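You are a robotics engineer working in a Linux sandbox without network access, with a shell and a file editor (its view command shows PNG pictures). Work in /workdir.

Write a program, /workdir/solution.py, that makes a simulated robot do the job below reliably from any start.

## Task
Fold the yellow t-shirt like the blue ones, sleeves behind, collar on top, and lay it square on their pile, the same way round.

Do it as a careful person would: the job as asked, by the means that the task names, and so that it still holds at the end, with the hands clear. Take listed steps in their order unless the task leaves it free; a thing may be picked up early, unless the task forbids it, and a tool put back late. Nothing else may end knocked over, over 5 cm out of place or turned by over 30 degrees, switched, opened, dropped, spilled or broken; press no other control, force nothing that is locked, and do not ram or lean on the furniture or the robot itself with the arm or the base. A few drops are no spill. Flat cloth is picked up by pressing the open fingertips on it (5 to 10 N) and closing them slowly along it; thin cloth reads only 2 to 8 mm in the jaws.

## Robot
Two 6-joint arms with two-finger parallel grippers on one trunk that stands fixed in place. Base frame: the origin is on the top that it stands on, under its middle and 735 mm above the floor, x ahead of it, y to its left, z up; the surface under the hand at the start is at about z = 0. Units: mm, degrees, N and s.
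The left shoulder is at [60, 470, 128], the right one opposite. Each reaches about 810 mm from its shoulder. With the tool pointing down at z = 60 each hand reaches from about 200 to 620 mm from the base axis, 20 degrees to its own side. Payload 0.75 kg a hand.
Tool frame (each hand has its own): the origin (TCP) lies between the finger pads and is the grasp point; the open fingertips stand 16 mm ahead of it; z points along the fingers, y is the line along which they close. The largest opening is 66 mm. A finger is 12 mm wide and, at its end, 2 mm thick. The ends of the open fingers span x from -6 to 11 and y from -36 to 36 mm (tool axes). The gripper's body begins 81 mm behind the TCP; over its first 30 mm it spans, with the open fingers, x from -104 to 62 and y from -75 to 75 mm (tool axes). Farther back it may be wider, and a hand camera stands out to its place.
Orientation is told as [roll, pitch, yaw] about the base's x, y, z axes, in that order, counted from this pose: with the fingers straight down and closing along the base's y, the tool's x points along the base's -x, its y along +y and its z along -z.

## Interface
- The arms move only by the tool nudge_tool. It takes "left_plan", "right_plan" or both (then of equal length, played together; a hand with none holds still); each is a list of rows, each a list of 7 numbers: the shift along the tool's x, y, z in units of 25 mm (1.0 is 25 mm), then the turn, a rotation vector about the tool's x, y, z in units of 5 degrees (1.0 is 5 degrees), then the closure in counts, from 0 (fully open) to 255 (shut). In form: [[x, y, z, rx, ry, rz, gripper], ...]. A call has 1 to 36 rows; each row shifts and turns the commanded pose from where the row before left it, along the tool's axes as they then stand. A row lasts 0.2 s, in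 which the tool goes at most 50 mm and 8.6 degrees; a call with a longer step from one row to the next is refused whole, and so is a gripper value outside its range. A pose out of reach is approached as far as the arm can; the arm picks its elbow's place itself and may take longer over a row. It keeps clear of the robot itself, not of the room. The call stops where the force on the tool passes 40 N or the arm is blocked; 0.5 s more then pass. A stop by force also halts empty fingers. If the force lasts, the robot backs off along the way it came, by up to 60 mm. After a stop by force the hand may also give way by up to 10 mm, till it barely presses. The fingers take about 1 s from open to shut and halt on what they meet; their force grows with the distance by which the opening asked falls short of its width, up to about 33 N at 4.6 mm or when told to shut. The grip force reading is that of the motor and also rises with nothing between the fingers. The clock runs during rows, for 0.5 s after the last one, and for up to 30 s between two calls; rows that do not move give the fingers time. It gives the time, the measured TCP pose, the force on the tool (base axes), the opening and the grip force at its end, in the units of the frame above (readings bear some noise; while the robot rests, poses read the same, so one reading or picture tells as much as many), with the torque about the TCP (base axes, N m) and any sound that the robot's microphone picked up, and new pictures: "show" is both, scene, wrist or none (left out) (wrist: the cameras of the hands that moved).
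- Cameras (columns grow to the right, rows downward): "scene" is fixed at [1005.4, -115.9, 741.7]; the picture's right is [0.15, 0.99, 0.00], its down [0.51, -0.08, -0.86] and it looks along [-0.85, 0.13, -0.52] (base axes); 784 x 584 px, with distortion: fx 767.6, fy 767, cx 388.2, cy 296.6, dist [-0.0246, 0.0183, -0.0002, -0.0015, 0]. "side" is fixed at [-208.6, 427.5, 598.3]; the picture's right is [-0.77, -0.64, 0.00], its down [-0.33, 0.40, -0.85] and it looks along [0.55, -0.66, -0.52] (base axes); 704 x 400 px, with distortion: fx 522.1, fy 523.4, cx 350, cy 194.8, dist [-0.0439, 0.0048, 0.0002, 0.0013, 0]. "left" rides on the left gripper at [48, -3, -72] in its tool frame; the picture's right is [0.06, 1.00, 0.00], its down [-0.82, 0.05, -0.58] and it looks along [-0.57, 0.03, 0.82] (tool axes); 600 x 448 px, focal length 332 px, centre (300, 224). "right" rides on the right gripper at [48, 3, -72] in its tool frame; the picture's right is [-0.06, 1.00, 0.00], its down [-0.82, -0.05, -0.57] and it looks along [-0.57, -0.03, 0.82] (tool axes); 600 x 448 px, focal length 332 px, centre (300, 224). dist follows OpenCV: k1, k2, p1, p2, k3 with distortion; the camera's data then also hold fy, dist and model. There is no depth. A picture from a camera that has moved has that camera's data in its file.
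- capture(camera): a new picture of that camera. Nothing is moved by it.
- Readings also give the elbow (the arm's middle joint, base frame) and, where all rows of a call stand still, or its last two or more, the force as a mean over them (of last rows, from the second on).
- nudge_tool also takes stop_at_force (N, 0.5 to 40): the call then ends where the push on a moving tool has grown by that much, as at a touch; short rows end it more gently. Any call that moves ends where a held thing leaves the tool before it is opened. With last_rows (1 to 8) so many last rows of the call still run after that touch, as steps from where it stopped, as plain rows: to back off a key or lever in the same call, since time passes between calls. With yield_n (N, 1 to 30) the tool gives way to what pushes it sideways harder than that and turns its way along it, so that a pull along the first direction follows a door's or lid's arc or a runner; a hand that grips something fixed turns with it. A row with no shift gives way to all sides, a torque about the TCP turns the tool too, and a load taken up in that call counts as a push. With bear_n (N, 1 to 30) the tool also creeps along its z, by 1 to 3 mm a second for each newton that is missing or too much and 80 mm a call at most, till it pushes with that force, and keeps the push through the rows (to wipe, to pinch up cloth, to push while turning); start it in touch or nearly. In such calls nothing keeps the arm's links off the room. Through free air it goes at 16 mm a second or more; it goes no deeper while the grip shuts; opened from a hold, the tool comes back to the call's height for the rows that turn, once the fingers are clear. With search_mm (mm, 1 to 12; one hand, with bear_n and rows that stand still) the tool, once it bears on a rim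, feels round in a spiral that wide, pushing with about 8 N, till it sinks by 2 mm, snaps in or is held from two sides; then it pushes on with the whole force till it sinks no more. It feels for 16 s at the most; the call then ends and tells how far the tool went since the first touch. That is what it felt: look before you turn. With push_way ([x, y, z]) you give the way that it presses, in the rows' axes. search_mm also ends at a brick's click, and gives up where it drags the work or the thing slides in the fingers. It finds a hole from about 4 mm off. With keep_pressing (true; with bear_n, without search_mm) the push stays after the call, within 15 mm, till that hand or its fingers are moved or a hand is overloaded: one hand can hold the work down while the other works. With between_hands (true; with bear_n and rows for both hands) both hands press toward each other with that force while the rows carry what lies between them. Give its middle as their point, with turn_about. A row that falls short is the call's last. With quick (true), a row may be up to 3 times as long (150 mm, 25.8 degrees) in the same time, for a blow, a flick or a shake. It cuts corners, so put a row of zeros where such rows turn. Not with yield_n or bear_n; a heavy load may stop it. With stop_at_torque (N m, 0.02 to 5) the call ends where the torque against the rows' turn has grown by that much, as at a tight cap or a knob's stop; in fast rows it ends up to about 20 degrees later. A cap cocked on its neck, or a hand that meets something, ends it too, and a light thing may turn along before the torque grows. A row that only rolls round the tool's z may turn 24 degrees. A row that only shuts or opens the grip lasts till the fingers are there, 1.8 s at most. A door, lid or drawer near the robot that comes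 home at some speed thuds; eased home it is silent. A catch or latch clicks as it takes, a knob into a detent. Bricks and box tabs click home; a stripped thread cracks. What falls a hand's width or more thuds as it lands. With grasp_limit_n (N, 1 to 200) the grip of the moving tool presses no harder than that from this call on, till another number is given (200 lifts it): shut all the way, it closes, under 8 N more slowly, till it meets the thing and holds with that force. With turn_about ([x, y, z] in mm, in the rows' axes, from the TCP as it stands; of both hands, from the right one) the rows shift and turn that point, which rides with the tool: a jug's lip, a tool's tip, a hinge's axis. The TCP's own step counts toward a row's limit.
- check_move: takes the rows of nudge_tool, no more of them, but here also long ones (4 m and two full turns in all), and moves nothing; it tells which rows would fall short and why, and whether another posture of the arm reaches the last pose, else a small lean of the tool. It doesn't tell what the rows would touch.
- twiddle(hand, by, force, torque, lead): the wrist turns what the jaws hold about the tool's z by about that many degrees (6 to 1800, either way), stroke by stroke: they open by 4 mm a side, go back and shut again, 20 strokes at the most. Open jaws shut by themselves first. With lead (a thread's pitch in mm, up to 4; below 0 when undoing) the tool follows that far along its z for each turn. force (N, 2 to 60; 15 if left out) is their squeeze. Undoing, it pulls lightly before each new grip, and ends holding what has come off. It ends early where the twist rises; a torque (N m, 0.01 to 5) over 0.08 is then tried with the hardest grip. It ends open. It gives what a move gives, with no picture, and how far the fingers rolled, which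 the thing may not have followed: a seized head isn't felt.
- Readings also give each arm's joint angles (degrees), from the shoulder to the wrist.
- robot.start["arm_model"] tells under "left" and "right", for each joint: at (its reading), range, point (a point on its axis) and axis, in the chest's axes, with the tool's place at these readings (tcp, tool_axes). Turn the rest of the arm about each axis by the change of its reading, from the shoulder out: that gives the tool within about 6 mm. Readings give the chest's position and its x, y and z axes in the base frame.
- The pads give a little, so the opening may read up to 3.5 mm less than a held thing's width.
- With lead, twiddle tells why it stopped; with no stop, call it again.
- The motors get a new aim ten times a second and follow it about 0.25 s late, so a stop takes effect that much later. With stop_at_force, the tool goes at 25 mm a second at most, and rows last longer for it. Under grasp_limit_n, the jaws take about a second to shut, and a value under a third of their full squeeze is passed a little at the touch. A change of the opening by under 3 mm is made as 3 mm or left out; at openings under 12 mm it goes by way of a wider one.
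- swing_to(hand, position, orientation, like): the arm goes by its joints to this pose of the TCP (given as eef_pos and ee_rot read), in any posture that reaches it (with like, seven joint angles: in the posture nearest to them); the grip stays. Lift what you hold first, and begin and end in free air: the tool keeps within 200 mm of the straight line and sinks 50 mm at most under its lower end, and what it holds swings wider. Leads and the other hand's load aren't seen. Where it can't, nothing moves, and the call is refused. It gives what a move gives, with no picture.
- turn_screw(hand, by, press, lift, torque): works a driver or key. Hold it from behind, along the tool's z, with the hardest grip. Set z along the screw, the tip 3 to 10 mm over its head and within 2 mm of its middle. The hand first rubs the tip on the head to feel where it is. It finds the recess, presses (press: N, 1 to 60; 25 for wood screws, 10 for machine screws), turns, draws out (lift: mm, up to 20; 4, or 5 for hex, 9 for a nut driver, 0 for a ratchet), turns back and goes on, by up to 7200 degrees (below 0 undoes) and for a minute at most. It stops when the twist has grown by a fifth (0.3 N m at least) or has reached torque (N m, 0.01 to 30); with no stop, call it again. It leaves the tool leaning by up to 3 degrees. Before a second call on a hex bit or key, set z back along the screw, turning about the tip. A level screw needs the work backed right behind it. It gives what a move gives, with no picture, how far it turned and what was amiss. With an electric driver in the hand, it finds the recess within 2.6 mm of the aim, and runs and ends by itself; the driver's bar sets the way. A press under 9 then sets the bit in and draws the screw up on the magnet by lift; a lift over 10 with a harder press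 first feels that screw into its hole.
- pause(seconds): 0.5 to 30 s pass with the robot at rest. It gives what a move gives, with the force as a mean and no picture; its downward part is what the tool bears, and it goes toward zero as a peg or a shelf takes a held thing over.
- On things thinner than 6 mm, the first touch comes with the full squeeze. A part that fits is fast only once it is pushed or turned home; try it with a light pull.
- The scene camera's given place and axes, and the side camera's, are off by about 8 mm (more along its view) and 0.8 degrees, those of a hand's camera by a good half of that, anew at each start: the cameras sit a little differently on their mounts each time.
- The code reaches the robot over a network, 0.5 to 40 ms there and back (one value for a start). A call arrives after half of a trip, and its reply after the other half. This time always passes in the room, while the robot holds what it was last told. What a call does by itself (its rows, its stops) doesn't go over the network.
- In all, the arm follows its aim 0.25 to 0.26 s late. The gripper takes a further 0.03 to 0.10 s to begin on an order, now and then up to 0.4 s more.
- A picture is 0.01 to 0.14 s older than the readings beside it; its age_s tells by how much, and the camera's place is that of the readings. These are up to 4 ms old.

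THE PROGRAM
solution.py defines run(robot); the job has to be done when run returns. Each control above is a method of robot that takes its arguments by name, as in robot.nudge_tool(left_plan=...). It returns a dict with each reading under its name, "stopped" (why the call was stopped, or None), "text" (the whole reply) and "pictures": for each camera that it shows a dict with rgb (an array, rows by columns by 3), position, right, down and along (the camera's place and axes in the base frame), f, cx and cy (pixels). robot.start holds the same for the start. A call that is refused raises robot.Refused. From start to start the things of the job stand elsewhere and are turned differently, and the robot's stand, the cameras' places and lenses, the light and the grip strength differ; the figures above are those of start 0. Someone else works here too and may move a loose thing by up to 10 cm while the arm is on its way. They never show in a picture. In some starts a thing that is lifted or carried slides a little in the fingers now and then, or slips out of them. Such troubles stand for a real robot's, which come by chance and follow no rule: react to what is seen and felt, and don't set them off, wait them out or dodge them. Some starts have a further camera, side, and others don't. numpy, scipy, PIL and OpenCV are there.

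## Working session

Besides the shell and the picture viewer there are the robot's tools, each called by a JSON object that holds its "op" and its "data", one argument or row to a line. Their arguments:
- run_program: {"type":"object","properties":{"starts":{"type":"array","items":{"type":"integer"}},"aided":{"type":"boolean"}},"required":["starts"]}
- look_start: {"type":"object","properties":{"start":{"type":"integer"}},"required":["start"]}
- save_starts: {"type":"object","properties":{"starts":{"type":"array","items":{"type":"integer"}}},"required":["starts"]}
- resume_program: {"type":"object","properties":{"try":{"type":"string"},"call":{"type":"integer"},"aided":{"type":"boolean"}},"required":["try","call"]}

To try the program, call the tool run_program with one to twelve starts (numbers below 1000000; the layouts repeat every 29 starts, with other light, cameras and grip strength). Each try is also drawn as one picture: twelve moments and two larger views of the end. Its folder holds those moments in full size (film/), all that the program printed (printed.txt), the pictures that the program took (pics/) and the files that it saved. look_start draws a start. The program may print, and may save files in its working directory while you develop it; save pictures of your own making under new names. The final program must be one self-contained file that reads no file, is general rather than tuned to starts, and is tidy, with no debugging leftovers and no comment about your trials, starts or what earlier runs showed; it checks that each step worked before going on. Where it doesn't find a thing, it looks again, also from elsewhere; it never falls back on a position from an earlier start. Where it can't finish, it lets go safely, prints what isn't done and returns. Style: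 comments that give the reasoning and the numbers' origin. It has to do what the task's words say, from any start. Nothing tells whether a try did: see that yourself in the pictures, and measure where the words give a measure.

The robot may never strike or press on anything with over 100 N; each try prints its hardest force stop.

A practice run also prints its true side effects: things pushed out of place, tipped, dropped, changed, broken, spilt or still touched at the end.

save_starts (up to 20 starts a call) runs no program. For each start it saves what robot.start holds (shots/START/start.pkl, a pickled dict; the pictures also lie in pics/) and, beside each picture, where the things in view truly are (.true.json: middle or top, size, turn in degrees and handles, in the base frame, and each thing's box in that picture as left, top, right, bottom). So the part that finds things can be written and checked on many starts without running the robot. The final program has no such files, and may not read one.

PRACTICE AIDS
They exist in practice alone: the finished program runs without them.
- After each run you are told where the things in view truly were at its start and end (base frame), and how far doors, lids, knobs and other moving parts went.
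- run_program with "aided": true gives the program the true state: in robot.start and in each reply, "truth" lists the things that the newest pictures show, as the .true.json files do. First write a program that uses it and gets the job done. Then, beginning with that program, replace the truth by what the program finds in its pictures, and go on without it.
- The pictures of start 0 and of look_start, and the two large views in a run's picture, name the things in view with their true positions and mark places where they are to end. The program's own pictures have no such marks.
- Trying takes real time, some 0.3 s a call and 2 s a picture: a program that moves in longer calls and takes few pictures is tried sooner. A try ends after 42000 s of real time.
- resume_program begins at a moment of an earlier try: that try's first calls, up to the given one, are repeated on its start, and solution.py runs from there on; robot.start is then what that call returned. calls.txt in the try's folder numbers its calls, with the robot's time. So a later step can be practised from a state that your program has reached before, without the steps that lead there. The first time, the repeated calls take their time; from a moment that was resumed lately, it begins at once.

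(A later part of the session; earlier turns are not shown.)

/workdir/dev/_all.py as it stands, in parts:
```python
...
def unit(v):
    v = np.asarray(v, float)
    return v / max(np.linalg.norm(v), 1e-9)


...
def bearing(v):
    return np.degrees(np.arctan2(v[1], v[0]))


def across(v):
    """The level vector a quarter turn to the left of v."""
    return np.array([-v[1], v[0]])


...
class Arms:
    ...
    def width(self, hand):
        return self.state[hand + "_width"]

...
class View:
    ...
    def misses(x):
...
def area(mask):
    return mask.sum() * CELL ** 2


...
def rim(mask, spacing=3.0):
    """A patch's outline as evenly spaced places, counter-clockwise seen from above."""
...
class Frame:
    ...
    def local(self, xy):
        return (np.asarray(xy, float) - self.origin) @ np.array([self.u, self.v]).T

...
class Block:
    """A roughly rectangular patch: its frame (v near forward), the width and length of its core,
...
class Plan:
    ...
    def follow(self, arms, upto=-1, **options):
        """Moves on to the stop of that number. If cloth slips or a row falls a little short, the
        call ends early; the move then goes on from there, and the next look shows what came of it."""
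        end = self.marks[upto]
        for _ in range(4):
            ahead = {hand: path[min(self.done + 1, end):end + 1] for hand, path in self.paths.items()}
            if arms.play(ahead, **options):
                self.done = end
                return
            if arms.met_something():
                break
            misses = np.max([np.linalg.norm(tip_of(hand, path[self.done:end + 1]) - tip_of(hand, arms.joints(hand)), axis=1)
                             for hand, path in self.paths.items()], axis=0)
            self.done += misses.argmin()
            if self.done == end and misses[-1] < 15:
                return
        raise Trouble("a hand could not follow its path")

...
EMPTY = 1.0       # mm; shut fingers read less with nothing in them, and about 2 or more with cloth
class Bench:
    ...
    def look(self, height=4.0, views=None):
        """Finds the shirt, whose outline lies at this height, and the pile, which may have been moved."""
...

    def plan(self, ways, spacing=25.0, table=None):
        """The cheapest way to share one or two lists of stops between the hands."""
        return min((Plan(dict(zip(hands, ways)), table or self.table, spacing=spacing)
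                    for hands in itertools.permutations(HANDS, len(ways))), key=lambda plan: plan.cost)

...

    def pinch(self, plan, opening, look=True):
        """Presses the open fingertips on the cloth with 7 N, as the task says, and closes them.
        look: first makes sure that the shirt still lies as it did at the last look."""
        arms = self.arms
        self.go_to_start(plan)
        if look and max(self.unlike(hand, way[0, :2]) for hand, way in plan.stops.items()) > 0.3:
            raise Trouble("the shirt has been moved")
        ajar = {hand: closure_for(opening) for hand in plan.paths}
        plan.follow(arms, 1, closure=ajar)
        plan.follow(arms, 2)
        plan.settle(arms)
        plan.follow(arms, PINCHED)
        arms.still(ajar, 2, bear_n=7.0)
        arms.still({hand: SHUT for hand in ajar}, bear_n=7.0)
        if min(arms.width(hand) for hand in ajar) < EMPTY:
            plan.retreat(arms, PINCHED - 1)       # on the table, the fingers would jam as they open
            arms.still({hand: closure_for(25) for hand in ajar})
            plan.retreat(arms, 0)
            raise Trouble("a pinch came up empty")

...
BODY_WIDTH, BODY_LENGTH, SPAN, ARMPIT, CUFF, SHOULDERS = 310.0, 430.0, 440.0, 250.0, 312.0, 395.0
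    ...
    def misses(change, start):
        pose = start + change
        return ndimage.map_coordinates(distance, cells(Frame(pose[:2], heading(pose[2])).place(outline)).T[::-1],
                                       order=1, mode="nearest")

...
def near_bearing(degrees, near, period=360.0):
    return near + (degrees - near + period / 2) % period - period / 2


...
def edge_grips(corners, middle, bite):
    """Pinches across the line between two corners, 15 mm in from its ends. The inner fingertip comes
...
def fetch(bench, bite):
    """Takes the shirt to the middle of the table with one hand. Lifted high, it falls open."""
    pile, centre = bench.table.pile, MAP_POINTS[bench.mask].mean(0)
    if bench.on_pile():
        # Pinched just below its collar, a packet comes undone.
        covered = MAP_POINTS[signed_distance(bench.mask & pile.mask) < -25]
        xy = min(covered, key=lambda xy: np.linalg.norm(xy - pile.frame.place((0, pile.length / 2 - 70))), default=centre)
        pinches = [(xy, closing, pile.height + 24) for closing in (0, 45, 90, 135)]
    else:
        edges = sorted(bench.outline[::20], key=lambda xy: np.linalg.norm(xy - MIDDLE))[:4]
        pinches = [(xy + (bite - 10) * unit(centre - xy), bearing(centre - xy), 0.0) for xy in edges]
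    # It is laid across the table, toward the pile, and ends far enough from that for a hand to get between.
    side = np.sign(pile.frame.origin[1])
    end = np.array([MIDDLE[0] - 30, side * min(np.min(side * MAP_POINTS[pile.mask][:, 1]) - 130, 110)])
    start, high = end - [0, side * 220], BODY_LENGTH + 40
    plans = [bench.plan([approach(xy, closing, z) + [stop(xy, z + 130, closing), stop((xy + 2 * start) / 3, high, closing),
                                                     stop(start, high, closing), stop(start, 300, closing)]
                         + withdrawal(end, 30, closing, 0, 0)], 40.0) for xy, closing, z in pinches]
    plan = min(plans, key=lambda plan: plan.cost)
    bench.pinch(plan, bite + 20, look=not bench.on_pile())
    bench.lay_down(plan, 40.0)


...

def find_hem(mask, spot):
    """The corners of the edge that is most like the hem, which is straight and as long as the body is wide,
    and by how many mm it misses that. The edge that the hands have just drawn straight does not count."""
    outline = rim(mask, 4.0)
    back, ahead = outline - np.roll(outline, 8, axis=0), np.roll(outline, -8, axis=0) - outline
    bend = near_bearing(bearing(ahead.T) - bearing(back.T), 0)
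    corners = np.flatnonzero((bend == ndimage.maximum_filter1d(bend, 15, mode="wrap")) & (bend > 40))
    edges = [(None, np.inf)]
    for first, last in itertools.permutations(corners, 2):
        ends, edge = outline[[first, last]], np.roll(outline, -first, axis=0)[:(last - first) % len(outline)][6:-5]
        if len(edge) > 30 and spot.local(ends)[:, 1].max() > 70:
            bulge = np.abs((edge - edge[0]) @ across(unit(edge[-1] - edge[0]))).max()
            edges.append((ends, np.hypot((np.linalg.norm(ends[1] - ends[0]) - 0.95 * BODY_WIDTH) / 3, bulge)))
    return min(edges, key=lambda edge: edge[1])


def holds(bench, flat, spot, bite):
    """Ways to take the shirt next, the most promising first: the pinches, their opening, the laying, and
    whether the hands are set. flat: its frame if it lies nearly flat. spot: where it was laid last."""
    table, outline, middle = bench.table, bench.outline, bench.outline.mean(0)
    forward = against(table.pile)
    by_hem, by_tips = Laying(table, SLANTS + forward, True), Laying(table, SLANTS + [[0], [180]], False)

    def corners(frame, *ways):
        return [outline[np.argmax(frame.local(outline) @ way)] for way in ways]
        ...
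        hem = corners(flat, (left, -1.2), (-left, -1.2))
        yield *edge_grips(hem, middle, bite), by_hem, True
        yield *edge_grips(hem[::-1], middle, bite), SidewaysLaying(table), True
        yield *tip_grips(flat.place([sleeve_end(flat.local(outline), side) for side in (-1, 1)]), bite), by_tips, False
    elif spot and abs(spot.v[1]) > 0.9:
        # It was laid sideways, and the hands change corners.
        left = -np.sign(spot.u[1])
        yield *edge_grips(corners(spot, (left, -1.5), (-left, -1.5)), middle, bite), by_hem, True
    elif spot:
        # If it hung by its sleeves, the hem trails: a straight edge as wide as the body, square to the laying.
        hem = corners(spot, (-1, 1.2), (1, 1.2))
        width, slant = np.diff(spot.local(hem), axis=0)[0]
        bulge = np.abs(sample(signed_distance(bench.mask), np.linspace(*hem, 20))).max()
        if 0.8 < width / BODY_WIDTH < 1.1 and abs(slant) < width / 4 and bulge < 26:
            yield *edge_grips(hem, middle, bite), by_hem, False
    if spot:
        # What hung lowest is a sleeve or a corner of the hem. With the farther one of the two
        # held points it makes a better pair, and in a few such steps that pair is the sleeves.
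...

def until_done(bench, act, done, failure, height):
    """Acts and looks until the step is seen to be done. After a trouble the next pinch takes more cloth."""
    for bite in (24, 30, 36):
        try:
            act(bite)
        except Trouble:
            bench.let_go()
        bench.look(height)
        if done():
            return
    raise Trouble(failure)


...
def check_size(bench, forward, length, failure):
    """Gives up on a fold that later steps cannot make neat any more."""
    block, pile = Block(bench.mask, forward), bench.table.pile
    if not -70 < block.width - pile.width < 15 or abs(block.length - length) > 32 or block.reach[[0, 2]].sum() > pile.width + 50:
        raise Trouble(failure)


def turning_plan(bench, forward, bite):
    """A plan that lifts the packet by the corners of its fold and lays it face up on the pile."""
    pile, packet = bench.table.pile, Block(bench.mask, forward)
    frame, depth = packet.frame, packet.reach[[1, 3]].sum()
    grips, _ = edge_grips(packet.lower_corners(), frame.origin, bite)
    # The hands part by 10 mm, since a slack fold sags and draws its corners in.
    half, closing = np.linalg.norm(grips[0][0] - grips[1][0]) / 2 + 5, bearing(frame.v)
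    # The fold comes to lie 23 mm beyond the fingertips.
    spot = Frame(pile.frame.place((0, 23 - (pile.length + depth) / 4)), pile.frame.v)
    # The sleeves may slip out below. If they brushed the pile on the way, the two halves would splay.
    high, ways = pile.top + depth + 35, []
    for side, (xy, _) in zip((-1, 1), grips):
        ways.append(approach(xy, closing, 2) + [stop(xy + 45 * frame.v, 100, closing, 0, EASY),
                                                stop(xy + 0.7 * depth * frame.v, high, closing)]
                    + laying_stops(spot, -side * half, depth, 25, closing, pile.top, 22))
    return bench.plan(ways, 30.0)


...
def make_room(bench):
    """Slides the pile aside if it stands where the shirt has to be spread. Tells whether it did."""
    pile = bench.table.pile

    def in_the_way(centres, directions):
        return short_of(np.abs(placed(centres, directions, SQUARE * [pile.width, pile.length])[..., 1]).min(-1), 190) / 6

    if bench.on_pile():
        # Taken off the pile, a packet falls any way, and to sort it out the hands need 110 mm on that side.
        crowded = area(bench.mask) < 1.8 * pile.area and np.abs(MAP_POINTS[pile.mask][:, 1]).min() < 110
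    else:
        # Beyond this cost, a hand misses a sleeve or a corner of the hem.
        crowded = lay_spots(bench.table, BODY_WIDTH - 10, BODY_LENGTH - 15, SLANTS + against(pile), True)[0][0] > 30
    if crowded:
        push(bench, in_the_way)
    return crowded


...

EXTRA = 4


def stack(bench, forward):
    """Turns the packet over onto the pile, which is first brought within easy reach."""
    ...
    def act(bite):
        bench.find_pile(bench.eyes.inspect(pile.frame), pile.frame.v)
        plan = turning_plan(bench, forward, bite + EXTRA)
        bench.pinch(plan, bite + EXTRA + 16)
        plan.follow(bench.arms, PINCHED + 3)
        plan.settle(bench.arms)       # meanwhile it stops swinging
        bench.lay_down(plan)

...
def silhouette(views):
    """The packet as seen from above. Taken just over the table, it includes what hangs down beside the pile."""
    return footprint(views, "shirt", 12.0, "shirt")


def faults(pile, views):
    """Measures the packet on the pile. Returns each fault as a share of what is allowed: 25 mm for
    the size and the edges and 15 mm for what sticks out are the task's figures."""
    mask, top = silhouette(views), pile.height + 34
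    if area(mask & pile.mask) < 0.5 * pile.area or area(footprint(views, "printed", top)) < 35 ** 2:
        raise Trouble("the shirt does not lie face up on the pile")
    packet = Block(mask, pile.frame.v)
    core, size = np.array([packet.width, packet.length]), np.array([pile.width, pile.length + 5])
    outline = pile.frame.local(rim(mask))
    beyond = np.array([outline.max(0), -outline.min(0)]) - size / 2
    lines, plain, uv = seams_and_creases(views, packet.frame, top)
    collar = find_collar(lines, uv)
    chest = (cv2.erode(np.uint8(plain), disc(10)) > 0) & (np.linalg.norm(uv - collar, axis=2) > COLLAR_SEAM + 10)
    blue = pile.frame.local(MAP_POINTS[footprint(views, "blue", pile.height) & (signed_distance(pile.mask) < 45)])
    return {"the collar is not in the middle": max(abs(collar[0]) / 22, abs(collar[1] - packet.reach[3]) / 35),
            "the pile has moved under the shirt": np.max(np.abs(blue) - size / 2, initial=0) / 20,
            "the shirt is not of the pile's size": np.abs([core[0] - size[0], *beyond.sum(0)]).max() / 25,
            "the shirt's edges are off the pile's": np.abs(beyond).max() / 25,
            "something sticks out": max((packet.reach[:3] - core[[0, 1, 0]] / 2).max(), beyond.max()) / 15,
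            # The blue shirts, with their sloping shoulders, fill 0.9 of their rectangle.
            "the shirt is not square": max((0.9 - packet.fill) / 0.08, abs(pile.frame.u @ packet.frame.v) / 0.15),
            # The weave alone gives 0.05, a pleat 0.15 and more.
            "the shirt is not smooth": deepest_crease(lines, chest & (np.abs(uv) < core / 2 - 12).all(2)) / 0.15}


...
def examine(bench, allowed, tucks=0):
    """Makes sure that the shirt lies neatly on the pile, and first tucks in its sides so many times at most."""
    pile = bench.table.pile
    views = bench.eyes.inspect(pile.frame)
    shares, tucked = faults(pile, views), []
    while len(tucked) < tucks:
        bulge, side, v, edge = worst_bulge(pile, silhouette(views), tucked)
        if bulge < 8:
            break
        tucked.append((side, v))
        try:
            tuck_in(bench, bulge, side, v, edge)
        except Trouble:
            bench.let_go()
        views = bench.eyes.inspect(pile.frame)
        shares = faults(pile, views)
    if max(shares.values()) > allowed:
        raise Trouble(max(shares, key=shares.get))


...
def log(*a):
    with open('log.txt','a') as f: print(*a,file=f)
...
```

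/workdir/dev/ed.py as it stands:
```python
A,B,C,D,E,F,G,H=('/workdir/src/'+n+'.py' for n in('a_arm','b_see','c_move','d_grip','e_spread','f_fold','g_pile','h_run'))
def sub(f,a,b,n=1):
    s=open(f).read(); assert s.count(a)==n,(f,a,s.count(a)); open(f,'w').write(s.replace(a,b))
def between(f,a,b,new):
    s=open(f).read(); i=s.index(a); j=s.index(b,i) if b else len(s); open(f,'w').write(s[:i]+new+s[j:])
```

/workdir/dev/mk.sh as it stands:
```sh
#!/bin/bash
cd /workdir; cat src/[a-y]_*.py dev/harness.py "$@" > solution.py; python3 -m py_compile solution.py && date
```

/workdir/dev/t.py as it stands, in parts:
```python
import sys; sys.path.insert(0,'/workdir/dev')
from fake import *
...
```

```bash
cd /workdir && grep -n "force" runs/027_start138/log.txt | head -5; n=$(grep -n "force" runs/027_start138/log.txt | head -1 | cut -d: -f1); sed -n "$((n-10)),$((n+3))p" runs/027_start138/log.txt | cut -c1-420; grep -E "PUSHING_PLAN|FOUND|^PILE|^TRUE|^END" runs/027_start120/log.txt | cut -c1-200
```

```text
136:  c152 t=267.4 (+1.0 sim, 22 real) 1  l:[87, -50, 17] F[-1, 2, 2] w33.8 r:[88, -175, 24] F[0, -4, 6] w33.8 ["left hand out of reach, approached as far as the arm can: row 1 (row 1: the arm would meet the robot's body; short by 12.0 mm and 1.0 degrees)", 'stopped in row 1 (right hand): the force on the tool passed its limit at 40 N (the readings are from after the stop); the commanded pose is now the me']
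LOOSE_ENDS [] (0.0s)
PLAN 181 {'left': array([ 84., -65.]), 'right': array([  85., -178.])}
  c144 t=261.9 (+9.7 sim, 7 real) 36  l:[97, -54, 110] F[1, -3, 4] w65.8 r:[88, -177, 123] F[2, 8, 1] w65.8 
UNLIKE 0.0
UNLIKE 0.0
  c147 t=263.3 (+1.4 sim, 1 real) 3  l:[88, -53, 43] F[1, -2, 5] w33.8 r:[83, -175, 53] F[0, 1, 5] w33.8 ["left hand out of reach, approached as far as the arm can: row 3 (row 3: the arm would meet the robot's body; short by 9.0 mm and 0.0 degrees)"]
  c148 t=264.0 (+0.7 sim, 7 real) 1  l:[88, -50, 19] F[1, -1, 4] w33.8 r:[84, -180, 28] F[0, 2, 4] w33.8 
  c149 t=264.7 (+0.7 sim, 14 real) 1  l:[86, -50, 18] F[2, -2, 5] w33.8 r:[86, -179, 27] F[0, 3, 3] w33.8 
  c150 t=265.4 (+0.7 sim, 15 real) 1  l:[87, -50, 17] F[1, 4, 7] w34.1 r:[88, -176, 24] F[-2, -2, 19] w33.5 ["left hand out of reach, approached as far as the arm can: row 1 (row 1: the arm would meet the robot's body; short by 10.0 mm and 0.0 degrees)"]
  c151 t=266.4 (+1.0 sim, 19 real) 1  l:[87, -50, 17] F[0, 4, 6] w34.1 r:[88, -175, 23] F[0, -7, 30] w33.5 ["left hand out of reach, approached as far as the arm can: row 1 (row 1: the arm would meet the robot's body; short by 12.0 mm and 1.0 degrees)"]
  c152 t=267.4 (+1.0 sim, 22 real) 1  l:[87, -50, 17] F[-1, 2, 2] w33.8 r:[88, -175, 24] F[0, -4, 6] w33.8 ["left hand out of reach, approached as far as the arm can: row 1 (row 1: the arm would meet the robot's body; short by 12.0 mm and 1.0 degrees)", 'stopped in row 1 (right hand): the force on the tool passed its limit at 40 N (the readings are from after the stop); the commanded pose is now the me']
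PINCH l w33.8 tip[ 86. -66.  15.] tilt[-45.  -5.] el106 r w33.8 tip[  87. -173.   10.] tilt[16.  1.] el142
TROUBLE Trouble('a hand could not follow its path') ['until_done', 'act', 'pinch2', 'pinch2', 'pinch', 'follow']
  c153 t=268.5 (+1.1 sim, 19 real) 3  l:[88, -51, 103] F[0, 0, -6] w33.8 r:[82, -176, 116] F[0, 0, -6] w33.8 
PILE [337. 467.] 144 188.36176916001395 223.7811807660919 34.0 [[-210.0, -552.0], [510.0, 698.0]]
TRUE [([321, 482, 31], 145), ([320, 485, 10], 144)]
PUSHING_PLAN ['left'] cost 1 to [352. 501.] 150 (1.7s)
FOUND [349. 488.] 149 TRUE [([332, 502, 31], 150), ([331, 506, 10], 149)]
PUSHING_PLAN ['left'] cost 4 to [308. 397.] 163 (1.7s)
FOUND [312. 402.] 165 TRUE [([297, 414, 31], 167), ([295, 412, 10], 166)]
PUSHING_PLAN ['left'] cost 1 to [245. 214.] 155 (1.9s)
FOUND [244. 225.] 158 TRUE [([234, 236, 31], 159), ([233, 235, 10], 159)]
FOUND [242. 226.] 158 TRUE [([234, 237, 31], 159), ([233, 235, 10], 159)]
PUSHING_PLAN ['left'] cost 2 to [353. 426.] 144 (2.0s)
FOUND [359. 400.] 142 TRUE [([336, 430, 31], 143), ([338, 429, 10], 142)]
PUSHING_PLAN ['left'] cost 29 to [331. 422.] 142 (1.9s)
FOUND [349. 408.] 142 TRUE [([327, 436, 31], 144), ([329, 435, 10], 143)]
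PUSHING_PLAN ['left'] cost 18 to [321. 430.] 142 (2.0s)
FOUND [339. 414.] 142 TRUE [([316, 442, 31], 144), ([319, 441, 10], 144)]
PUSHING_PLAN ['left'] cost 1 to [360. 442.] 145 (2.0s)
FOUND [347. 428.] 143 TRUE [([325, 457, 31], 145), ([328, 456, 10], 145)]
PUSHING_PLAN ['left'] cost 17 to [327. 443.] 143 (2.0s)
FOUND [346. 431.] 143 TRUE [([323, 459, 31], 146), ([325, 458, 10], 145)]
PUSHING_PLAN ['left'] cost 17 to [326. 446.] 143 (1.9s)
FOUND [346. 432.] 143 TRUE [([323, 459, 31], 146), ([325, 458, 10], 145)]
PUSHING_PLAN ['left'] cost 16 to [326. 446.] 143 (1.8s)
FOUND [346. 431.] 143 TRUE [([323, 459, 31], 146), ([325, 458, 10], 145)]
PUSHING_PLAN ['left'] cost 17 to [326. 446.] 143 (1.9s)
FOUND [345. 432.] 143 TRUE [([321, 460, 31], 146), ([324, 458, 10], 145)]
END call 388 min 79 [([321, 460, 31], 146), ([324, 458, 10], 145)]
```

```bash
cd /workdir && cat > /tmp/e1.py <<'EOF'
import sys; sys.path.insert(0,'/workdir/dev')
from ed import *
# 1. hem
between(E,"def find_hem(mask, spot):","def holds(",'''def find_hem(mask, spot):
    """The corners of the edge that is most like the hem, which is straight and as long as the body is wide, and by
    how many mm it misses that. The edge that the hands have just drawn straight does not count; the one that
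    trailed is the likeliest."""
    outline = rim(mask, 4.0)
    back, ahead = outline - np.roll(outline, 8, axis=0), np.roll(outline, -8, axis=0) - outline
    bend = near_bearing(bearing(ahead.T) - bearing(back.T), 0)
    corners = np.flatnonzero((bend == ndimage.maximum_filter1d(bend, 15, mode="wrap")) & (bend > 40))
    edges = [(None, np.inf)]
    for first, last in itertools.permutations(corners, 2):
        ends, edge = outline[[first, last]], np.roll(outline, -first, axis=0)[:(last - first) % len(outline)][6:-5]
        behind = spot.local(ends)[:, 1]
        if len(edge) > 30 and behind.max() > 70:
            bulge = np.abs((edge - edge[0]) @ across(unit(edge[-1] - edge[0]))).max()
            miss = np.hypot((np.linalg.norm(ends[1] - ends[0]) - 0.95 * BODY_WIDTH) / 3, bulge)
            edges.append((ends, miss / (1.7 if behind.min() > 150 else 1)))
    return min(edges, key=lambda edge: edge[1])


''')
between(E,"        # If it hung by its sleeves, the hem trails:","    if spot:\n        # What hung lowest",'''        # If it hung by its sleeves, the hem has fallen free.
        hem, miss = find_hem(bench.mask, spot)
        if miss < 12:
            hem = [outline[np.linalg.norm(outline - corner, axis=1).argmin()] for corner in hem]
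            yield *edge_grips(hem, middle, bite), by_hem, False
''')
# 2. flip
sub(G,"EXTRA = 4\n\n\n","")
sub(G,'''        plan = turning_plan(bench, forward, bite + EXTRA)
        bench.pinch(plan, bite + EXTRA + 16)
''','''        plan = turning_plan(bench, forward, bite + 2)
        # With under 4 mm in the fingers a side flap is not held and falls open; that is worth a second try.
        bench.pinch(plan, bite + 18, least=4.0 if bite == BITES[0] else EMPTY)
''')
sub(F,"    for bite in (24, 30, 36):\n","    for bite in BITES:\n")
sub(F,"def until_done(",'''BITES = (24, 30, 36)       # mm of cloth that a pinch takes in


def until_done(''')
sub(F,"comes to lie 23 mm beyond","comes to lie 21 mm beyond")
sub(F,"(0, 23 - (pile.length","(0, 21 - (pile.length")
sub(D,"def pinch(self, plan, opening, look=True):","def pinch(self, plan, opening, look=True, least=EMPTY):")
sub(D,'''        look: first makes sure that the shirt still lies as it did at the last look."""''','''        look: first makes sure that the shirt still lies as it did at the last look.
        least: the thickness of cloth that each hand has to hold."""''')
sub(D,"if min(arms.width(hand) for hand in ajar) < EMPTY:","if min(arms.width(hand) for hand in ajar) < least:")
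# 6a
sub(D,'''            self.done += misses.argmin()
            if self.done == end and misses[-1] < 15:
                return
''','''            if misses[-1] < 15:
                self.done = end
                return
            self.done += misses.argmin()
''')
# 3
sub(F,"if not -70 < block.width - pile.width < 15 or abs(block.length - length) > 32 or block.reach[[0, 2]].sum() > pile.width + 50:",
 "if not (-70 < block.width - pile.width < 15 and -45 < block.length - length < 32\n            and block.reach[[0, 2]].sum() < pile.width + 50):")
# 4
between(H,"    while len(tucked) < tucks:","        tucked.append((side, v))",'''    while len(tucked) < tucks:
        mask = silhouette(views)
        bulge, side, v, edge = worst_bulge(pile, mask, tucked)
        # A tuck narrows the packet by some 5 mm, so a narrow one that passes is left alone.
        wide = Block(mask, pile.frame.v).width > pile.width - 12
        if not (8 if max(shares.values()) > allowed else 11 if wide else np.inf) < bulge < 35:
            break
''')
sub(H,'''max((packet.reach[:3] - core[[0, 1, 0]] / 2).max(), beyond.max()) / 15,''','''max((packet.reach[:3] - core[[0, 1, 0]] / 2).max(), beyond.max() - 3) / 15,''')
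# 5
sub(E,"pinches = [(xy, closing, pile.height + 24) for closing in (0, 45, 90, 135)]","pinches = [(xy, closing, pile.height + (24 if bench.is_packet() else 10)) for closing in (0, 45, 90, 135)]")
sub(D,"    def plan(self, ways, spacing=25.0, table=None):",'''    def is_packet(self):
        return area(self.mask) < 1.8 * self.table.pile.area

    def plan(self, ways, spacing=25.0, table=None):''')
sub(G,"crowded = area(bench.mask) < 1.8 * pile.area and np","crowded = bench.is_packet() and np")
EOF
python3 /tmp/e1.py
cat > dev/x.py <<'EOF'
CAP=230
_ft,_wb,_fh=feel_top,worst_bulge,find_hem
def feel_top(b):
    _ft(b); log('FELT',b.table.pile.top,2)
def worst_bulge(*a): r=_wb(*a); log('BULGE',np.round(r)); return r
def find_hem(*a): r=_fh(*a); log('HEM',round(min(r[1],999),1)); return r
EOF
bash dev/mk.sh dev/e15.py dev/x.py; cat dev/t.py | head -40; cat dev/b.py
```

```text
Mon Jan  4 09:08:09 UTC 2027
import sys; sys.path.insert(0,'/workdir/dev')
from fake import *
import types,glob
for a in sys.argv[1:]:
    R,S=a.split('/'); S=int(S)
    d=f'/tmp/000_start{S}'; os.makedirs(d,exist_ok=True); os.chdir(d); open('log.txt','w')
    M=types.ModuleType('M'); exec(open('/workdir/solution.py').read().replace("/workdir/cal","/tmp/cal"),M.__dict__)
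    r=f'/workdir/runs/{R}_start{S}/'
    seq=sorted(glob.glob(r+'v_[0-9]*.pkl')); laid=glob.glob(r+'v_laid*.pkl')[0]
    it=iter(seq[:1]+seq+[laid]*99); state=[r+'v_pile.pkl']
    def survey(s):
        f=next(it); state[0]=laid if f==laid else state[0]; return M.vload(f)
    M.Eyes.survey=survey; M.Eyes.calibrate=lambda s:[]; M.Eyes.inspect=lambda s,xy:M.vload(state[0]); M.vdump=lambda *a:0; M.Bench.unlike=lambda *a:0; M.ALLOWANCES=(.85,)
    M.run(Fake(S)); os.system('grep -v "^  c" log.txt | cut -c1-120 | tail -62')
import sys,re
# b.py RUN starts... : one short token per event
run=sys.argv[1]
for s in sys.argv[2:]:
    out=[]
    for l in open(f'/workdir/runs/{run}_start{s}/log.txt'):
        w=l.split()
        if not w: continue
        k=w[0]
        if k=='LOOK': st=w[2]; out.append(f"| {w[1]}{ {'open_out':'o','fold_side':'S','fold_in_half':'H','stack':'P','bring_back':'B'}.get(st,st)}"+('^' if int(w[8])>12 else '')+(f' {w[10]}x{w[11]}' if st in('fold_in_half','fold_side') else ''))
        elif k=='FIT_FLAT' and st=='open_out': out.append('m%.0f'%float(w[-2]))
        elif k=='HOLD' and w[2]!='None': out.append(w[1]+(w[2] if int(w[2])>200 else ''))
        elif k=='PULL_TAUT': out.append('w'+w[1])
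        elif k=='FETCH': out.append('FETCH')
        elif k=='TROUBLE': out.append('!'+re.sub(r"(the shirt|the|is|was|a) ","",re.search(r'''\(['"](.*)['"]\)''',l)[1])[:22].replace('pinch came up ',''))
        elif k=='PUSHING_PLAN': out.append('push')
        elif k=='FAULTS': out.append(f'[{w[1]}x{w[2]} '+' '.join(x for x in w[3:] if float(re.sub('[a-z]','',x))>.8)+']')
        elif k=='BULGE': out.append('b%d/%d'%tuple(map(float,re.findall(r'-?[\d.]+',l)[:2])))
        elif k=='FELT': out.append('felt%.0f/%.0f'%(float(w[1]),float(w[2])))
        elif k=='END': out.append('min'+w[4])
        elif 'passed its limit' in l: out.append('STOP')
        elif 'left the tool' in l: out.append('slip')
        elif k=='Traceback': out.append('CRASH')
    print(f'== {s}',' '.join(out))
```

```bash
cd /workdir && time python3 dev/t.py 022/26 2>&1 | tail -25; python3 dev/b.py 027 116 118 120 125 127 130 131 132 133 138 142 144
```

```text
TURNING_PLAN 3165 (3.2s)
PUSHING_PLAN ['right'] cost 3 to [ 212. -113.] 5 (2.3s)
FOUND [ 177. -115.] 2 TRUE []
TURNING_PLAN 3165 (3.5s)
PUSHING_PLAN ['right'] cost 3 to [ 212. -113.] 5 (2.3s)
FOUND [ 177. -115.] 2 TRUE []
TURNING_PLAN 3165 (3.2s)
PUSHING_PLAN ['right'] cost 3 to [ 212. -113.] 5 (2.3s)
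FOUND [ 177. -115.] 2 TRUE []
FELT 54.0 2
FOUND [ 177. -115.] 2 TRUE []
TURNING_PLAN 3160 (3.2s)
PLAN 3160 {'right': array([320.,  88.]), 'left': array([379., 196.])}
PINCH r w66.0 tip[ 177. -115.  162.] tilt[0. 0.] el95 l w66.0 tip[341. 395. 325.] tilt[-15.   0.] el90
TROUBLE Trouble('the shirt is out of reach') ['until_done', 'act', 'pinch2', 'pinch2', 'pinch', 'go_to_start']
LOOK 8 stack call 89 area 424 print 136 block 188 219 [103. 113.  99. 128.] 0.87 None
MEASURE laid1 call 89 min 1
FAULTS 189 219 col0.41 pile0.00 size0.57 edge1.30 out1.97 sq0.48 smooth0.30
BULGE [12. -1. 34. 94.]
MEASURE laid2 call 94 min 1
FAULTS 189 219 col0.41 pile0.00 size0.57 edge1.30 out1.97 sq0.48 smooth0.30
BULGE [ 4. -1. 15. 94.]
TROUBLE Trouble('something sticks out') ['succeeds', 'fold_and_stack', 'examine']
END call 95 min 1 []
Not done: something sticks out
== 116 | 1o^ m110 tips w434 | 2o^ m31 hem w289 | 3o m4 | 4S 224x420 | 5S 160x424 | 6S 163x413 | 7S 153x427 | 8H 162x196 push push push felt39/14 | 9P^ [171x216 out0.83] b13/1 [164x215 col0.81 size1.01 out0.96] b4/-1 !not of pile's size | 10o^ m94 push | 11o^ m74 FETCH | 12o^ m85 tips w427 | 13o m27 tips w471 | 14o m16 tips w481 | 15o m31 tips w448 | 16o m47 tips w476 | 17o m57 tips w413 | 18o m58 tips w474 | 19o m49 tips w391 | 20o m19 tips w485 | 21o m33 hem w308 | 22o^ m6 side w306 | 23o^ m40 hem w265 | 24o m50 tips min174
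== 118 | 1o^ m109 push | 2o^ m109 push | 3o^ m109 tips w431 | 4o^ m32 hem w302 | 5o m6 | 6S 215x422 | 7S 146x417 | 8H 158x205 push felt40/-4 | 9P^ [176x220 out1.05] b17/1 [176x220 col0.95 out0.96] b12/-1 [169x221 out0.98] b6/1 !something sticks out | 10o^ m93 push | 11o^ m93 FETCH | 12o m89 tips w478 | 13o^ m31 hem w315 slip | 14o m64 tips w474 slip | 15o^ m47 !empty | 16o^ m47 !empty | 17o^ m47 !empty | 18o^ m46 FETCH | 19o^ m87 tips w375 | 20o^ m51 tips w361 | 21o m47 tips w394 | 22o^ m17 tips w492 | 23o m26 tips w486 | 24o m34 hem w305 | 25o m4 | 26S 233x429 | 27S 168x425 | 28H 176x187 !did not fold in half | 29o m106 tips w246 | 30o m100 tips min176
== 120 | 1o^ m111 tips w432 | 2o^ m35 hem w303 | 3o m8 hem w302 | 4o m4 | 5S 225x423 | 6S 158x424 | 7H 172x201 push push push felt40/14 | 8P^ [182x200 ] b12/-1 [177x201 edge0.86] b11/1 [177x202 edge0.82] b3/1 | 9B^ push push push push push push push push [178x202 ] min79
== 125 | 1o^ m108 tips w423 | 2o^ m35 hem w293 | 3o m12 hem w274 | 4o m6 | 5S 224x416 | 6S 155x417 | 7S 149x419 | 8H 166x201 felt41/14 | 9P^ [195x215 size1.29 edge0.87 out1.44 sq0.86 smooth1.09] b22/1 !out of reach [195x213 size1.25 edge0.84 out1.40 sq0.83 smooth1.07] b14/1 [192x215 size1.13 out1.18 sq0.83 smooth1.03] b12/-1 [192x215 size1.13 out1.12 sq0.83 smooth0.83] b12/-1 [196x217 size1.40 out1.21 sq0.98] !not of pile's size | 10o^ m86 push | 11o^ m92 FETCH | 12o m85 tips w418 | 13o m43 tips w417 | 14o^ m42 tips w491 | 15o m37 hem w305 | 16o^ m5 side w304 | 17o^ m43 hem w261 | 18o m33 tips w481 | 19o^ m22 tips w457 | 20o m21 tips w491 | 21o m31 tips w482 | 22o m34 hem w324 | 23o^ m12 side w292 | 24o^ m37 hem min177
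== 127 | 1o^ m110 tips w435 | 2o^ m32 hem w307 | 3o m9 | 4S 219x424 | 5S 156x423 | 6H 178x201 push push felt41/-4 | 7P^ [180x203 out0.81] b14/-1 [181x207 out0.82] b15/1 [180x208 ] b7/1 | 8B^ push push push [181x207 ] min60
== 130 | 1o^ m106 tips w424 | 2o^ m30 hem w294 | 3o m6 | 4S 219x416 | 5S 157x422 | 6S 154x424 | 7H 166x193 push felt41/-4 | 8P^ [226x214 col1.36 size3.28 edge2.08 out3.47 sq1.11] b52/-1 [224x215 col1.32 size3.52 edge2.31 out3.84 sq1.36] b45/-1 [225x215 col1.23 size3.45 edge2.24 out3.73 sq1.28] b31/1 [218x211 col1.59 size2.82 edge2.24 out3.73 sq1.25] b30/-1 [217x214 col1.45 size3.05 edge2.46 out4.11 sq1.25] !something sticks out | 9o^ m84 FETCH | 10o^ m83 FETCH | 11o m96 tips w319 | 12o^ m56 tips w419 | 13o^ m42 tips w371 | 14o^ m30 tips w485 | 15o m31 tips w454 | 16o^ m35 hem w294 | 17o m11 hem w307 | 18o m6 | 19S 218x407 | 20S 175x410 | 21S 157x425 | 22H 176x210 push felt39/14 | 23P^ [184x228 ] b12/-1 [182x228 ] b10/1 [177x230 col0.82] b7/-1 | 24B^ push push push push [178x226 ] min185
== 131 | 1o^ m111 tips w427 | 2o^ m32 hem w309 | 3o m9 hem w303 | 4o m6 | 5S 217x426 | 6S 152x420 | 7H 169x217 push push push push felt43/-4 | 8P^ [195x234 size1.44 edge1.14 out1.90 sq0.82] b23/-1 [191x237 size1.17 edge1.21 out2.02] b19/1 [191x238 size1.12 edge1.21 out2.02] b12/-1 [188x237 size1.05 edge1.23 out2.05] b9/-1 [188x238 col0.91 size1.05 edge1.21 out2.02 smooth0.82] !something sticks out | 9o^ m88 push | 10o^ m88 push | 11o^ m92 FETCH | 12o m95 tips w473 | 13o m27 tips w472 | 14o m25 tips w470 | 15o m28 tips w441 | 16o m33 tips w478 | 17o m47 tips w431 | 18o m44 tips w472 | 19o^ m46 tips w408 | 20o^ m24 tips w486 | 21o^ m26 tips w484 | 22o m36 hem w313 | 23o m4 | 24S 230x425 | 25S 158x427 | 26H 173x213 push push felt41/14 min174
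== 132 | 1o^ m103 push | 2o^ m103 tips2111 FETCH | 3o m84 tips w432 | 4o^ m32 hem w308 | 5o m12 hem w301 | 6o m9 | 7S 214x421 | 8S 163x426 | 9S 156x426 | 10H 177x203 push push felt38/14 | 11P^ [186x219 smooth0.93] b12/1 [184x219 smooth1.11] b7/-1 !not smooth | 12o^ m91 push | 13o^ m91 FETCH | 14o^ m85 tips w481 | 15o m27 tips w450 | 16o^ m19 tips w482 | 17o^ m36 tips w446 | 18o m40 tips w484 | 19o^ m31 tips w446 | 20o m31 tips w483 | 21o^ m34 tips !empty | 22o^ m34 tips w429 | 23o m28 tips w484 | 24o^ m39 tips w448 | 25o m28 tips w486 | 26o^ m38 tips w445 | 27o m33 tips w481 | 28o^ m37 tips w439 | 29o m33 tips w479 | 30o^ m39 tips min176
== 133 | 1o^ m104 tips w433 | 2o^ m34 hem w299 | 3o m6 | 4S 208x434 | 5S 165x423 | 6S 149x426 | 7H 177x199 push push felt38/14 | 8P^ [194x216 out1.17 smooth1.08] b16/-1 [189x216 out1.15 smooth1.13] b10/-1 [188x217 out1.17 smooth1.09] b9/-1 [189x217 out1.15 smooth1.11] b9/-1 [191x216 col4.59 out1.13 smooth0.99] !collar not in middle | 9o^ m93 push | 10o^ m90 FETCH | 11o m94 tips w364 | 12o m33 tips w462 | 13o m18 tips w475 | 14o m27 tips w463 | 15o m20 tips w482 | 16o m28 tips w485 | 17o m33 hem w332 | 18o^ m8 side w299 | 19o m31 hem w270 | 20o m29 tips w465 | 21o m27 tips w453 | 22o m19 tips w484 | 23o m28 tips w483 | 24o m34 hem w301 | 25o^ m5 side min174
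== 138 | 1o^ m110 tips w436 | 2o^ m32 hem w301 | 3o m3 | 4S 218x416 | 5S 149x421 STOP !hand could not follow  | 6H 156x414 | 7H 163x205 felt42/-4 | 8P^ [188x218 size1.04 edge0.86 out1.43] b22/-1 [186x218 size0.93 out1.07] b16/1 [180x221 out1.00] b6/-1 !something sticks out | 9o^ m93 push | 10o^ m72 FETCH | 11o^ m74 tips w439 | 12o^ m31 tips w472 | 13o m29 tips w473 | 14o m16 tips w475 | 15o m37 tips w463 | 16o m36 tips w479 | 17o m30 tips w477 | 18o m39 tips w472 | 19o m32 tips w440 | 20o m20 tips w485 | 21o m28 tips w487 | 22o^ m36 hem w310 | 23o m9 | 24S 217x424 | 25S 157x423 | 26H 166x193 push felt40/14 | 27P^ [175x229 ] b10/-1 [171x229 ] b8/1 [168x232 size0.82] b3/-1 | 28B^ push [170x231 ] min182
== 142 | 1o^ m105 tips w429 | 2o^ m30 hem w310 | 3o m5 | 4S 226x423 | 5S 155x418 | 6S 148x420 | 7H 169x208 push felt39/-4 | 8P^ [192x235 size0.87 edge0.97 out1.62] b17/1 [194x234 size0.85 edge1.00 out1.67] b9/-1 [186x232 edge1.00 out1.66] b8/-1 !something sticks out | 9o^ m91 push | 10o^ m68 FETCH | 11o m86 tips w458 | 12o m11 hem12701 side w314 | 13o^ m51 hem w286 | 14o m38 tips w485 | 15o m33 tips w427 | 16o m18 tips w475 | 17o m30 tips w438 | 18o m44 tips w475 | 19o m53 tips w475 | 20o m26 tips w479 | 21o m17 tips !empty | 22o m16 tips w474 | 23o m33 tips w453 | 24o m33 tips w481 | 25o^ m39 tips min178
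== 144 | 1o^ m107 tips w410 | 2o^ m32 hem w311 | 3o m6 | 4S 220x423 | 5S 164x409 | 6S 159x408 | 7H 169x217 push felt41/14 | 8P^ [188x246 size1.08 edge1.08 out1.80] b16/-1 [189x245 size1.10 edge1.10 out1.83] b10/1 [186x246 size1.10 edge1.09 out1.82] b8/-1 [181x247 size1.14 edge1.13 out1.89] b7/1 !something sticks out | 9o^ m85 push | 10o^ m84 FETCH | 11o m89 tips w304 | 12o m38 tips4170 tips4171 FETCH | 13o m91 tips w366 | 14o^ m44 tips w457 | 15o^ m42 tips w403 | 16o m43 tips w385 | 17o^ m12 hem2275 side3422 tips w426 | 18o m35 hem w314 | 19o^ m6 side w308 | 20o m32 hem w277 | 21o m24 tips w472 | 22o m25 tips w454 | 23o m22 tips min176
real	0m49.985s
user	1m6.862s
sys	0m1.167s
```

{"op": "run_program", "data": {
  "starts": [145,146,147,148,150,151,152,153,155,157,158,163],
  "aided": true
}}

```text
start 145: the program ran to its end; ended at 536 s after 296 calls; force stops 0; side effects: none; picture: runs/028_start145/film.png
truly, at the start (base frame, mm): yellow t-shirt middle [210.0, -41.0, 31.0], its own corners (two of the hem, then the upper outer ends) [[180.0, -57.0, 8.0], [206.0, -60.0, 1.0], [280.0, -119.0, 1.0], [169.0, 54.0, 2.0]], the middle of its top edge [251.0, -18.0, 2.0], 21% lying open; folded blue t-shirt middle [271.0, -322.0, 31.0], turned -55.0 degrees; folded blue t-shirt middle [274.0, -322.0, 10.0], turned -56.0 degrees
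truly, at the end (base frame, mm): yellow t-shirt middle [258.0, -327.0, 56.0], its own corners (two of the hem, then the upper outer ends) [[285.0, -214.0, 53.0], [350.0, -327.0, 57.0], [316.0, -348.0, 62.0], [266.0, -307.0, 46.0]], the middle of its top edge [347.0, -255.0, 43.0], 28% lying open; folded blue t-shirt middle [280.0, -318.0, 31.0], turned -53.0 degrees; folded blue t-shirt middle [283.0, -315.0, 10.0], turned -53.0 degrees
The shirt is folded and lies on the pile.

start 146: the program ran to its end; ended at 512 s after 274 calls; force stops 0; side effects: none; picture: runs/028_start146/film.png
truly, at the start (base frame, mm): yellow t-shirt middle [304.0, 53.0, 31.0], its own corners (two of the hem, then the upper outer ends) [[338.0, 52.0, 8.0], [316.0, 68.0, 1.0], [278.0, 153.0, 1.0], [295.0, -51.0, 2.0]], the middle of its top edge [257.0, 51.0, 2.0], 21% lying open; folded blue t-shirt middle [315.0, 444.0, 31.0], turned 82.0 degrees; folded blue t-shirt middle [313.0, 446.0, 10.0], turned 81.0 degrees
truly, at the end (base frame, mm): yellow t-shirt middle [324.0, 436.0, 56.0], its own corners (two of the hem, then the upper outer ends) [[249.0, 384.0, 43.0], [261.0, 518.0, 44.0], [264.0, 394.0, 63.0], [287.0, 480.0, 57.0]], the middle of its top edge [207.0, 464.0, 43.0], 28% lying open; folded blue t-shirt middle [310.0, 441.0, 31.0], turned 80.0 degrees; folded blue t-shirt middle [307.0, 442.0, 10.0], turned 79.0 degrees
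The shirt is folded and lies on the pile.

start 147: the program ran to its end; ended at 594 s after 324 calls; force stops 0; side effects: none; picture: runs/028_start147/film.png
truly, at the start (base frame, mm): yellow t-shirt middle [301.0, -171.0, 31.0], its own corners (two of the hem, then the upper outer ends) [[333.0, -159.0, 8.0], [307.0, -152.0, 1.0], [242.0, -85.0, 1.0], [330.0, -270.0, 2.0]], the middle of its top edge [258.0, -188.0, 2.0], 21% lying open; folded blue t-shirt middle [206.0, 134.0, 31.0], turned 104.0 degrees; folded blue t-shirt middle [203.0, 135.0, 10.0], turned 103.0 degrees
truly, at the end (base frame, mm): yellow t-shirt middle [237.0, 143.0, 57.0], its own corners (two of the hem, then the upper outer ends) [[177.0, 55.0, 48.0], [154.0, 169.0, 64.0], [183.0, 129.0, 61.0], [193.0, 154.0, 60.0]], the middle of its top edge [117.0, 123.0, 44.0], 30% lying open; folded blue t-shirt middle [216.0, 144.0, 31.0], turned 100.0 degrees; folded blue t-shirt middle [214.0, 142.0, 10.0], turned 100.0 degrees
The shirt is folded and lies on the pile.

start 148: the program ran to its end; ended at 1823 s after 981 calls; force stops 0; side effects: tee pile was pushed out of place; picture: runs/028_start148/film.png
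truly, at the start (base frame, mm): yellow t-shirt middle [149.0, 183.0, 31.0], its own corners (two of the hem, then the upper outer ends) [[120.0, 166.0, 8.0], [146.0, 164.0, 1.0], [221.0, 107.0, 1.0], [106.0, 277.0, 2.0]], the middle of its top edge [190.0, 207.0, 2.0], 22% lying open; folded blue t-shirt middle [167.0, -238.0, 31.0], turned -70.0 degrees; folded blue t-shirt middle [170.0, -239.0, 10.0], turned -71.0 degrees
truly, at the end (base frame, mm): yellow t-shirt middle [329.0, 85.0, 7.0], its own corners (two of the hem, then the upper outer ends) [[575.0, 151.0, 8.0], [512.0, 26.0, 22.0], [223.0, 128.0, 27.0], [251.0, 209.0, 1.0]], the middle of its top edge [127.0, 82.0, 2.0], 66% lying open; folded blue t-shirt middle [263.0, -226.0, 31.0], turned -85.0 degrees; folded blue t-shirt middle [262.0, -225.0, 10.0], turned -85.0 degrees

start 150: the program ran to its end; ended at 292 s after 229 calls; force stops 0; side effects: none; picture: runs/028_start150/film.png
truly, at the start (base frame, mm): yellow t-shirt middle [314.0, 115.0, 31.0], its own corners (two of the hem, then the upper outer ends) [[347.0, 124.0, 8.0], [322.0, 133.0, 1.0], [265.0, 207.0, 1.0], [332.0, 13.0, 2.0]], the middle of its top edge [269.0, 103.0, 2.0], 21% lying open; folded blue t-shirt middle [310.0, 334.0, 31.0], turned 58.0 degrees; folded blue t-shirt middle [310.0, 337.0, 10.0], turned 57.0 degrees
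truly, at the end (base frame, mm): yellow t-shirt middle [314.0, 115.0, 31.0], its own corners (two of the hem, then the upper outer ends) [[347.0, 124.0, 8.0], [322.0, 133.0, 1.0], [265.0, 207.0, 1.0], [332.0, 13.0, 2.0]], the middle of its top edge [269.0, 103.0, 2.0], 21% lying open; folded blue t-shirt middle [310.0, 334.0, 31.0], turned 58.0 degrees; folded blue t-shirt middle [310.0, 337.0, 10.0], turned 57.0 degrees
Not done: the blue pile is not in view

start 151: the program ran to its end; ended at 2020 s after 1042 calls; force stops 0; side effects: none; picture: runs/028_start151/film.png
truly, at the start (base frame, mm): yellow t-shirt middle [280.0, 38.0, 31.0], its own corners (two of the hem, then the upper outer ends) [[310.0, 54.0, 8.0], [284.0, 57.0, 1.0], [211.0, 116.0, 1.0], [319.0, -57.0, 2.0]], the middle of its top edge [239.0, 16.0, 2.0], 22% lying open; folded blue t-shirt middle [416.0, 303.0, 31.0], turned 93.0 degrees; folded blue t-shirt middle [413.0, 305.0, 10.0], turned 92.0 degrees
truly, at the end (base frame, mm): yellow t-shirt middle [436.0, 289.0, 58.0], its own corners (two of the hem, then the upper outer ends) [[369.0, 193.0, 56.0], [370.0, 339.0, 51.0], [376.0, 262.0, 51.0], [403.0, 319.0, 60.0]], the middle of its top edge [307.0, 290.0, 43.0], 29% lying open; folded blue t-shirt middle [418.0, 293.0, 31.0], turned 92.0 degrees; folded blue t-shirt middle [418.0, 288.0, 10.0], turned 93.0 degrees
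The shirt is folded and lies on the pile.

start 152: the program ran to its end; ended at 425 s after 235 calls; force stops 0; side effects: none; picture: runs/028_start152/film.png
truly, at the start (base frame, mm): yellow t-shirt middle [220.0, 141.0, 31.0], its own corners (two of the hem, then the upper outer ends) [[188.0, 130.0, 8.0], [213.0, 123.0, 1.0], [275.0, 52.0, 1.0], [196.0, 241.0, 2.0]], the middle of its top edge [264.0, 156.0, 2.0], 22% lying open; folded blue t-shirt middle [162.0, -197.0, 31.0], turned -69.0 degrees; folded blue t-shirt middle [165.0, -198.0, 10.0], turned -70.0 degrees
truly, at the end (base frame, mm): yellow t-shirt middle [141.0, -210.0, 59.0], its own corners (two of the hem, then the upper outer ends) [[198.0, -145.0, 55.0], [237.0, -247.0, 49.0], [181.0, -204.0, 61.0], [163.0, -221.0, 54.0]], the middle of its top edge [247.0, -171.0, 43.0], 26% lying open; folded blue t-shirt middle [162.0, -199.0, 31.0], turned -69.0 degrees; folded blue t-shirt middle [165.0, -200.0, 10.0], turned -70.0 degrees
The shirt is folded and lies on the pile.

start 153: the program ran to its end; ended at 489 s after 255 calls; force stops 0; side effects: none; picture: runs/028_start153/film.png
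truly, at the start (base frame, mm): yellow t-shirt middle [364.0, -190.0, 31.0], its own corners (two of the hem, then the upper outer ends) [[397.0, -193.0, 8.0], [377.0, -176.0, 1.0], [344.0, -88.0, 1.0], [349.0, -293.0, 2.0]], the middle of its top edge [317.0, -189.0, 2.0], 22% lying open; folded blue t-shirt middle [254.0, 247.0, 31.0], turned 56.0 degrees; folded blue t-shirt middle [253.0, 251.0, 10.0], turned 55.0 degrees
truly, at the end (base frame, mm): yellow t-shirt middle [262.0, 242.0, 58.0], its own corners (two of the hem, then the upper outer ends) [[163.0, 224.0, 51.0], [221.0, 333.0, 49.0], [233.0, 244.0, 75.0], [236.0, 259.0, 46.0]], the middle of its top edge [177.0, 300.0, 48.0], 27% lying open; folded blue t-shirt middle [256.0, 250.0, 31.0], turned 56.0 degrees; folded blue t-shirt middle [253.0, 250.0, 10.0], turned 56.0 degrees
The shirt is folded and lies on the pile.

start 155: the program ran to its end; ended at 2092 s after 1077 calls; force stops 1, the hardest at 40 N; side effects: none; picture: runs/028_start155/film.png
truly, at the start (base frame, mm): yellow t-shirt middle [216.0, 73.0, 31.0], its own corners (two of the hem, then the upper outer ends) [[192.0, 50.0, 8.0], [218.0, 54.0, 1.0], [305.0, 18.0, 1.0], [151.0, 153.0, 2.0]], the middle of its top edge [249.0, 106.0, 2.0], 22% lying open; folded blue t-shirt middle [249.0, -233.0, 31.0], turned -102.0 degrees; folded blue t-shirt middle [251.0, -236.0, 10.0], turned -103.0 degrees
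truly, at the end (base frame, mm): yellow t-shirt middle [239.0, -224.0, 57.0], its own corners (two of the hem, then the upper outer ends) [[356.0, -155.0, 56.0], [283.0, -302.0, 43.0], [292.0, -236.0, 53.0], [298.0, -261.0, 46.0]], the middle of its top edge [340.0, -263.0, 44.0], 29% lying open; folded blue t-shirt middle [252.0, -224.0, 31.0], turned -102.0 degrees; folded blue t-shirt middle [255.0, -223.0, 10.0], turned -102.0 degrees
The shirt is folded and lies on the pile.

start 157: the program ran to its end; ended at 1815 s after 955 calls; force stops 2, the hardest at 40 N; side effects: tee pile was pushed out of place; picture: runs/028_start157/film.png
truly, at the start (base frame, mm): yellow t-shirt middle [243.0, 78.0, 31.0], its own corners (two of the hem, then the upper outer ends) [[268.0, 101.0, 8.0], [242.0, 97.0, 1.0], [156.0, 136.0, 1.0], [305.0, -4.0, 2.0]], the middle of its top edge [208.0, 46.0, 2.0], 21% lying open; folded blue t-shirt middle [295.0, 348.0, 31.0], turned 69.0 degrees; folded blue t-shirt middle [293.0, 350.0, 10.0], turned 68.0 degrees
truly, at the end (base frame, mm): yellow t-shirt middle [281.0, 212.0, 57.0], its own corners (two of the hem, then the upper outer ends) [[248.0, 118.0, 43.0], [235.0, 310.0, 51.0], [222.0, 196.0, 55.0], [234.0, 257.0, 49.0]], the middle of its top edge [163.0, 169.0, 44.0], 28% lying open; folded blue t-shirt middle [275.0, 206.0, 31.0], turned 94.0 degrees; folded blue t-shirt middle [266.0, 206.0, 10.0], turned 89.0 degrees

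start 158: the program ran to its end; ended at 458 s after 254 calls; force stops 0; side effects: none; picture: runs/028_start158/film.png
truly, at the start (base frame, mm): yellow t-shirt middle [131.0, 150.0, 31.0], its own corners (two of the hem, then the upper outer ends) [[98.0, 147.0, 8.0], [121.0, 134.0, 1.0], [167.0, 52.0, 1.0], [130.0, 254.0, 2.0]], the middle of its top edge [178.0, 156.0, 2.0], 21% lying open; folded blue t-shirt middle [152.0, -234.0, 31.0], turned -66.0 degrees; folded blue t-shirt middle [156.0, -235.0, 10.0], turned -67.0 degrees
truly, at the end (base frame, mm): yellow t-shirt middle [137.0, -243.0, 58.0], its own corners (two of the hem, then the upper outer ends) [[170.0, -178.0, 44.0], [243.0, -256.0, 49.0], [170.0, -202.0, 59.0], [204.0, -258.0, 58.0]], the middle of its top edge [248.0, -204.0, 43.0], 26% lying open; folded blue t-shirt middle [160.0, -230.0, 31.0], turned -66.0 degrees; folded blue t-shirt middle [160.0, -232.0, 10.0], turned -67.0 degrees
The shirt is folded and lies on the pile.

start 163: the program ran to its end; ended at 1363 s after 711 calls; force stops 0; side effects: none; picture: runs/028_start163/film.png
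truly, at the start (base frame, mm): yellow t-shirt middle [299.0, -197.0, 31.0], its own corners (two of the hem, then the upper outer ends) [[332.0, -189.0, 8.0], [307.0, -179.0, 1.0], [251.0, -104.0, 1.0], [314.0, -299.0, 2.0]], the middle of its top edge [254.0, -208.0, 2.0], 22% lying open; folded blue t-shirt middle [202.0, 221.0, 31.0], turned 81.0 degrees; folded blue t-shirt middle [200.0, 223.0, 10.0], turned 80.0 degrees
truly, at the end (base frame, mm): yellow t-shirt middle [215.0, 222.0, 57.0], its own corners (two of the hem, then the upper outer ends) [[118.0, 188.0, 49.0], [172.0, 327.0, 41.0], [179.0, 234.0, 47.0], [150.0, 171.0, 55.0]], the middle of its top edge [106.0, 247.0, 45.0], 27% lying open; folded blue t-shirt middle [201.0, 223.0, 31.0], turned 81.0 degrees; folded blue t-shirt middle [199.0, 225.0, 10.0], turned 80.0 degrees
The shirt is folded and lies on the pile.
```

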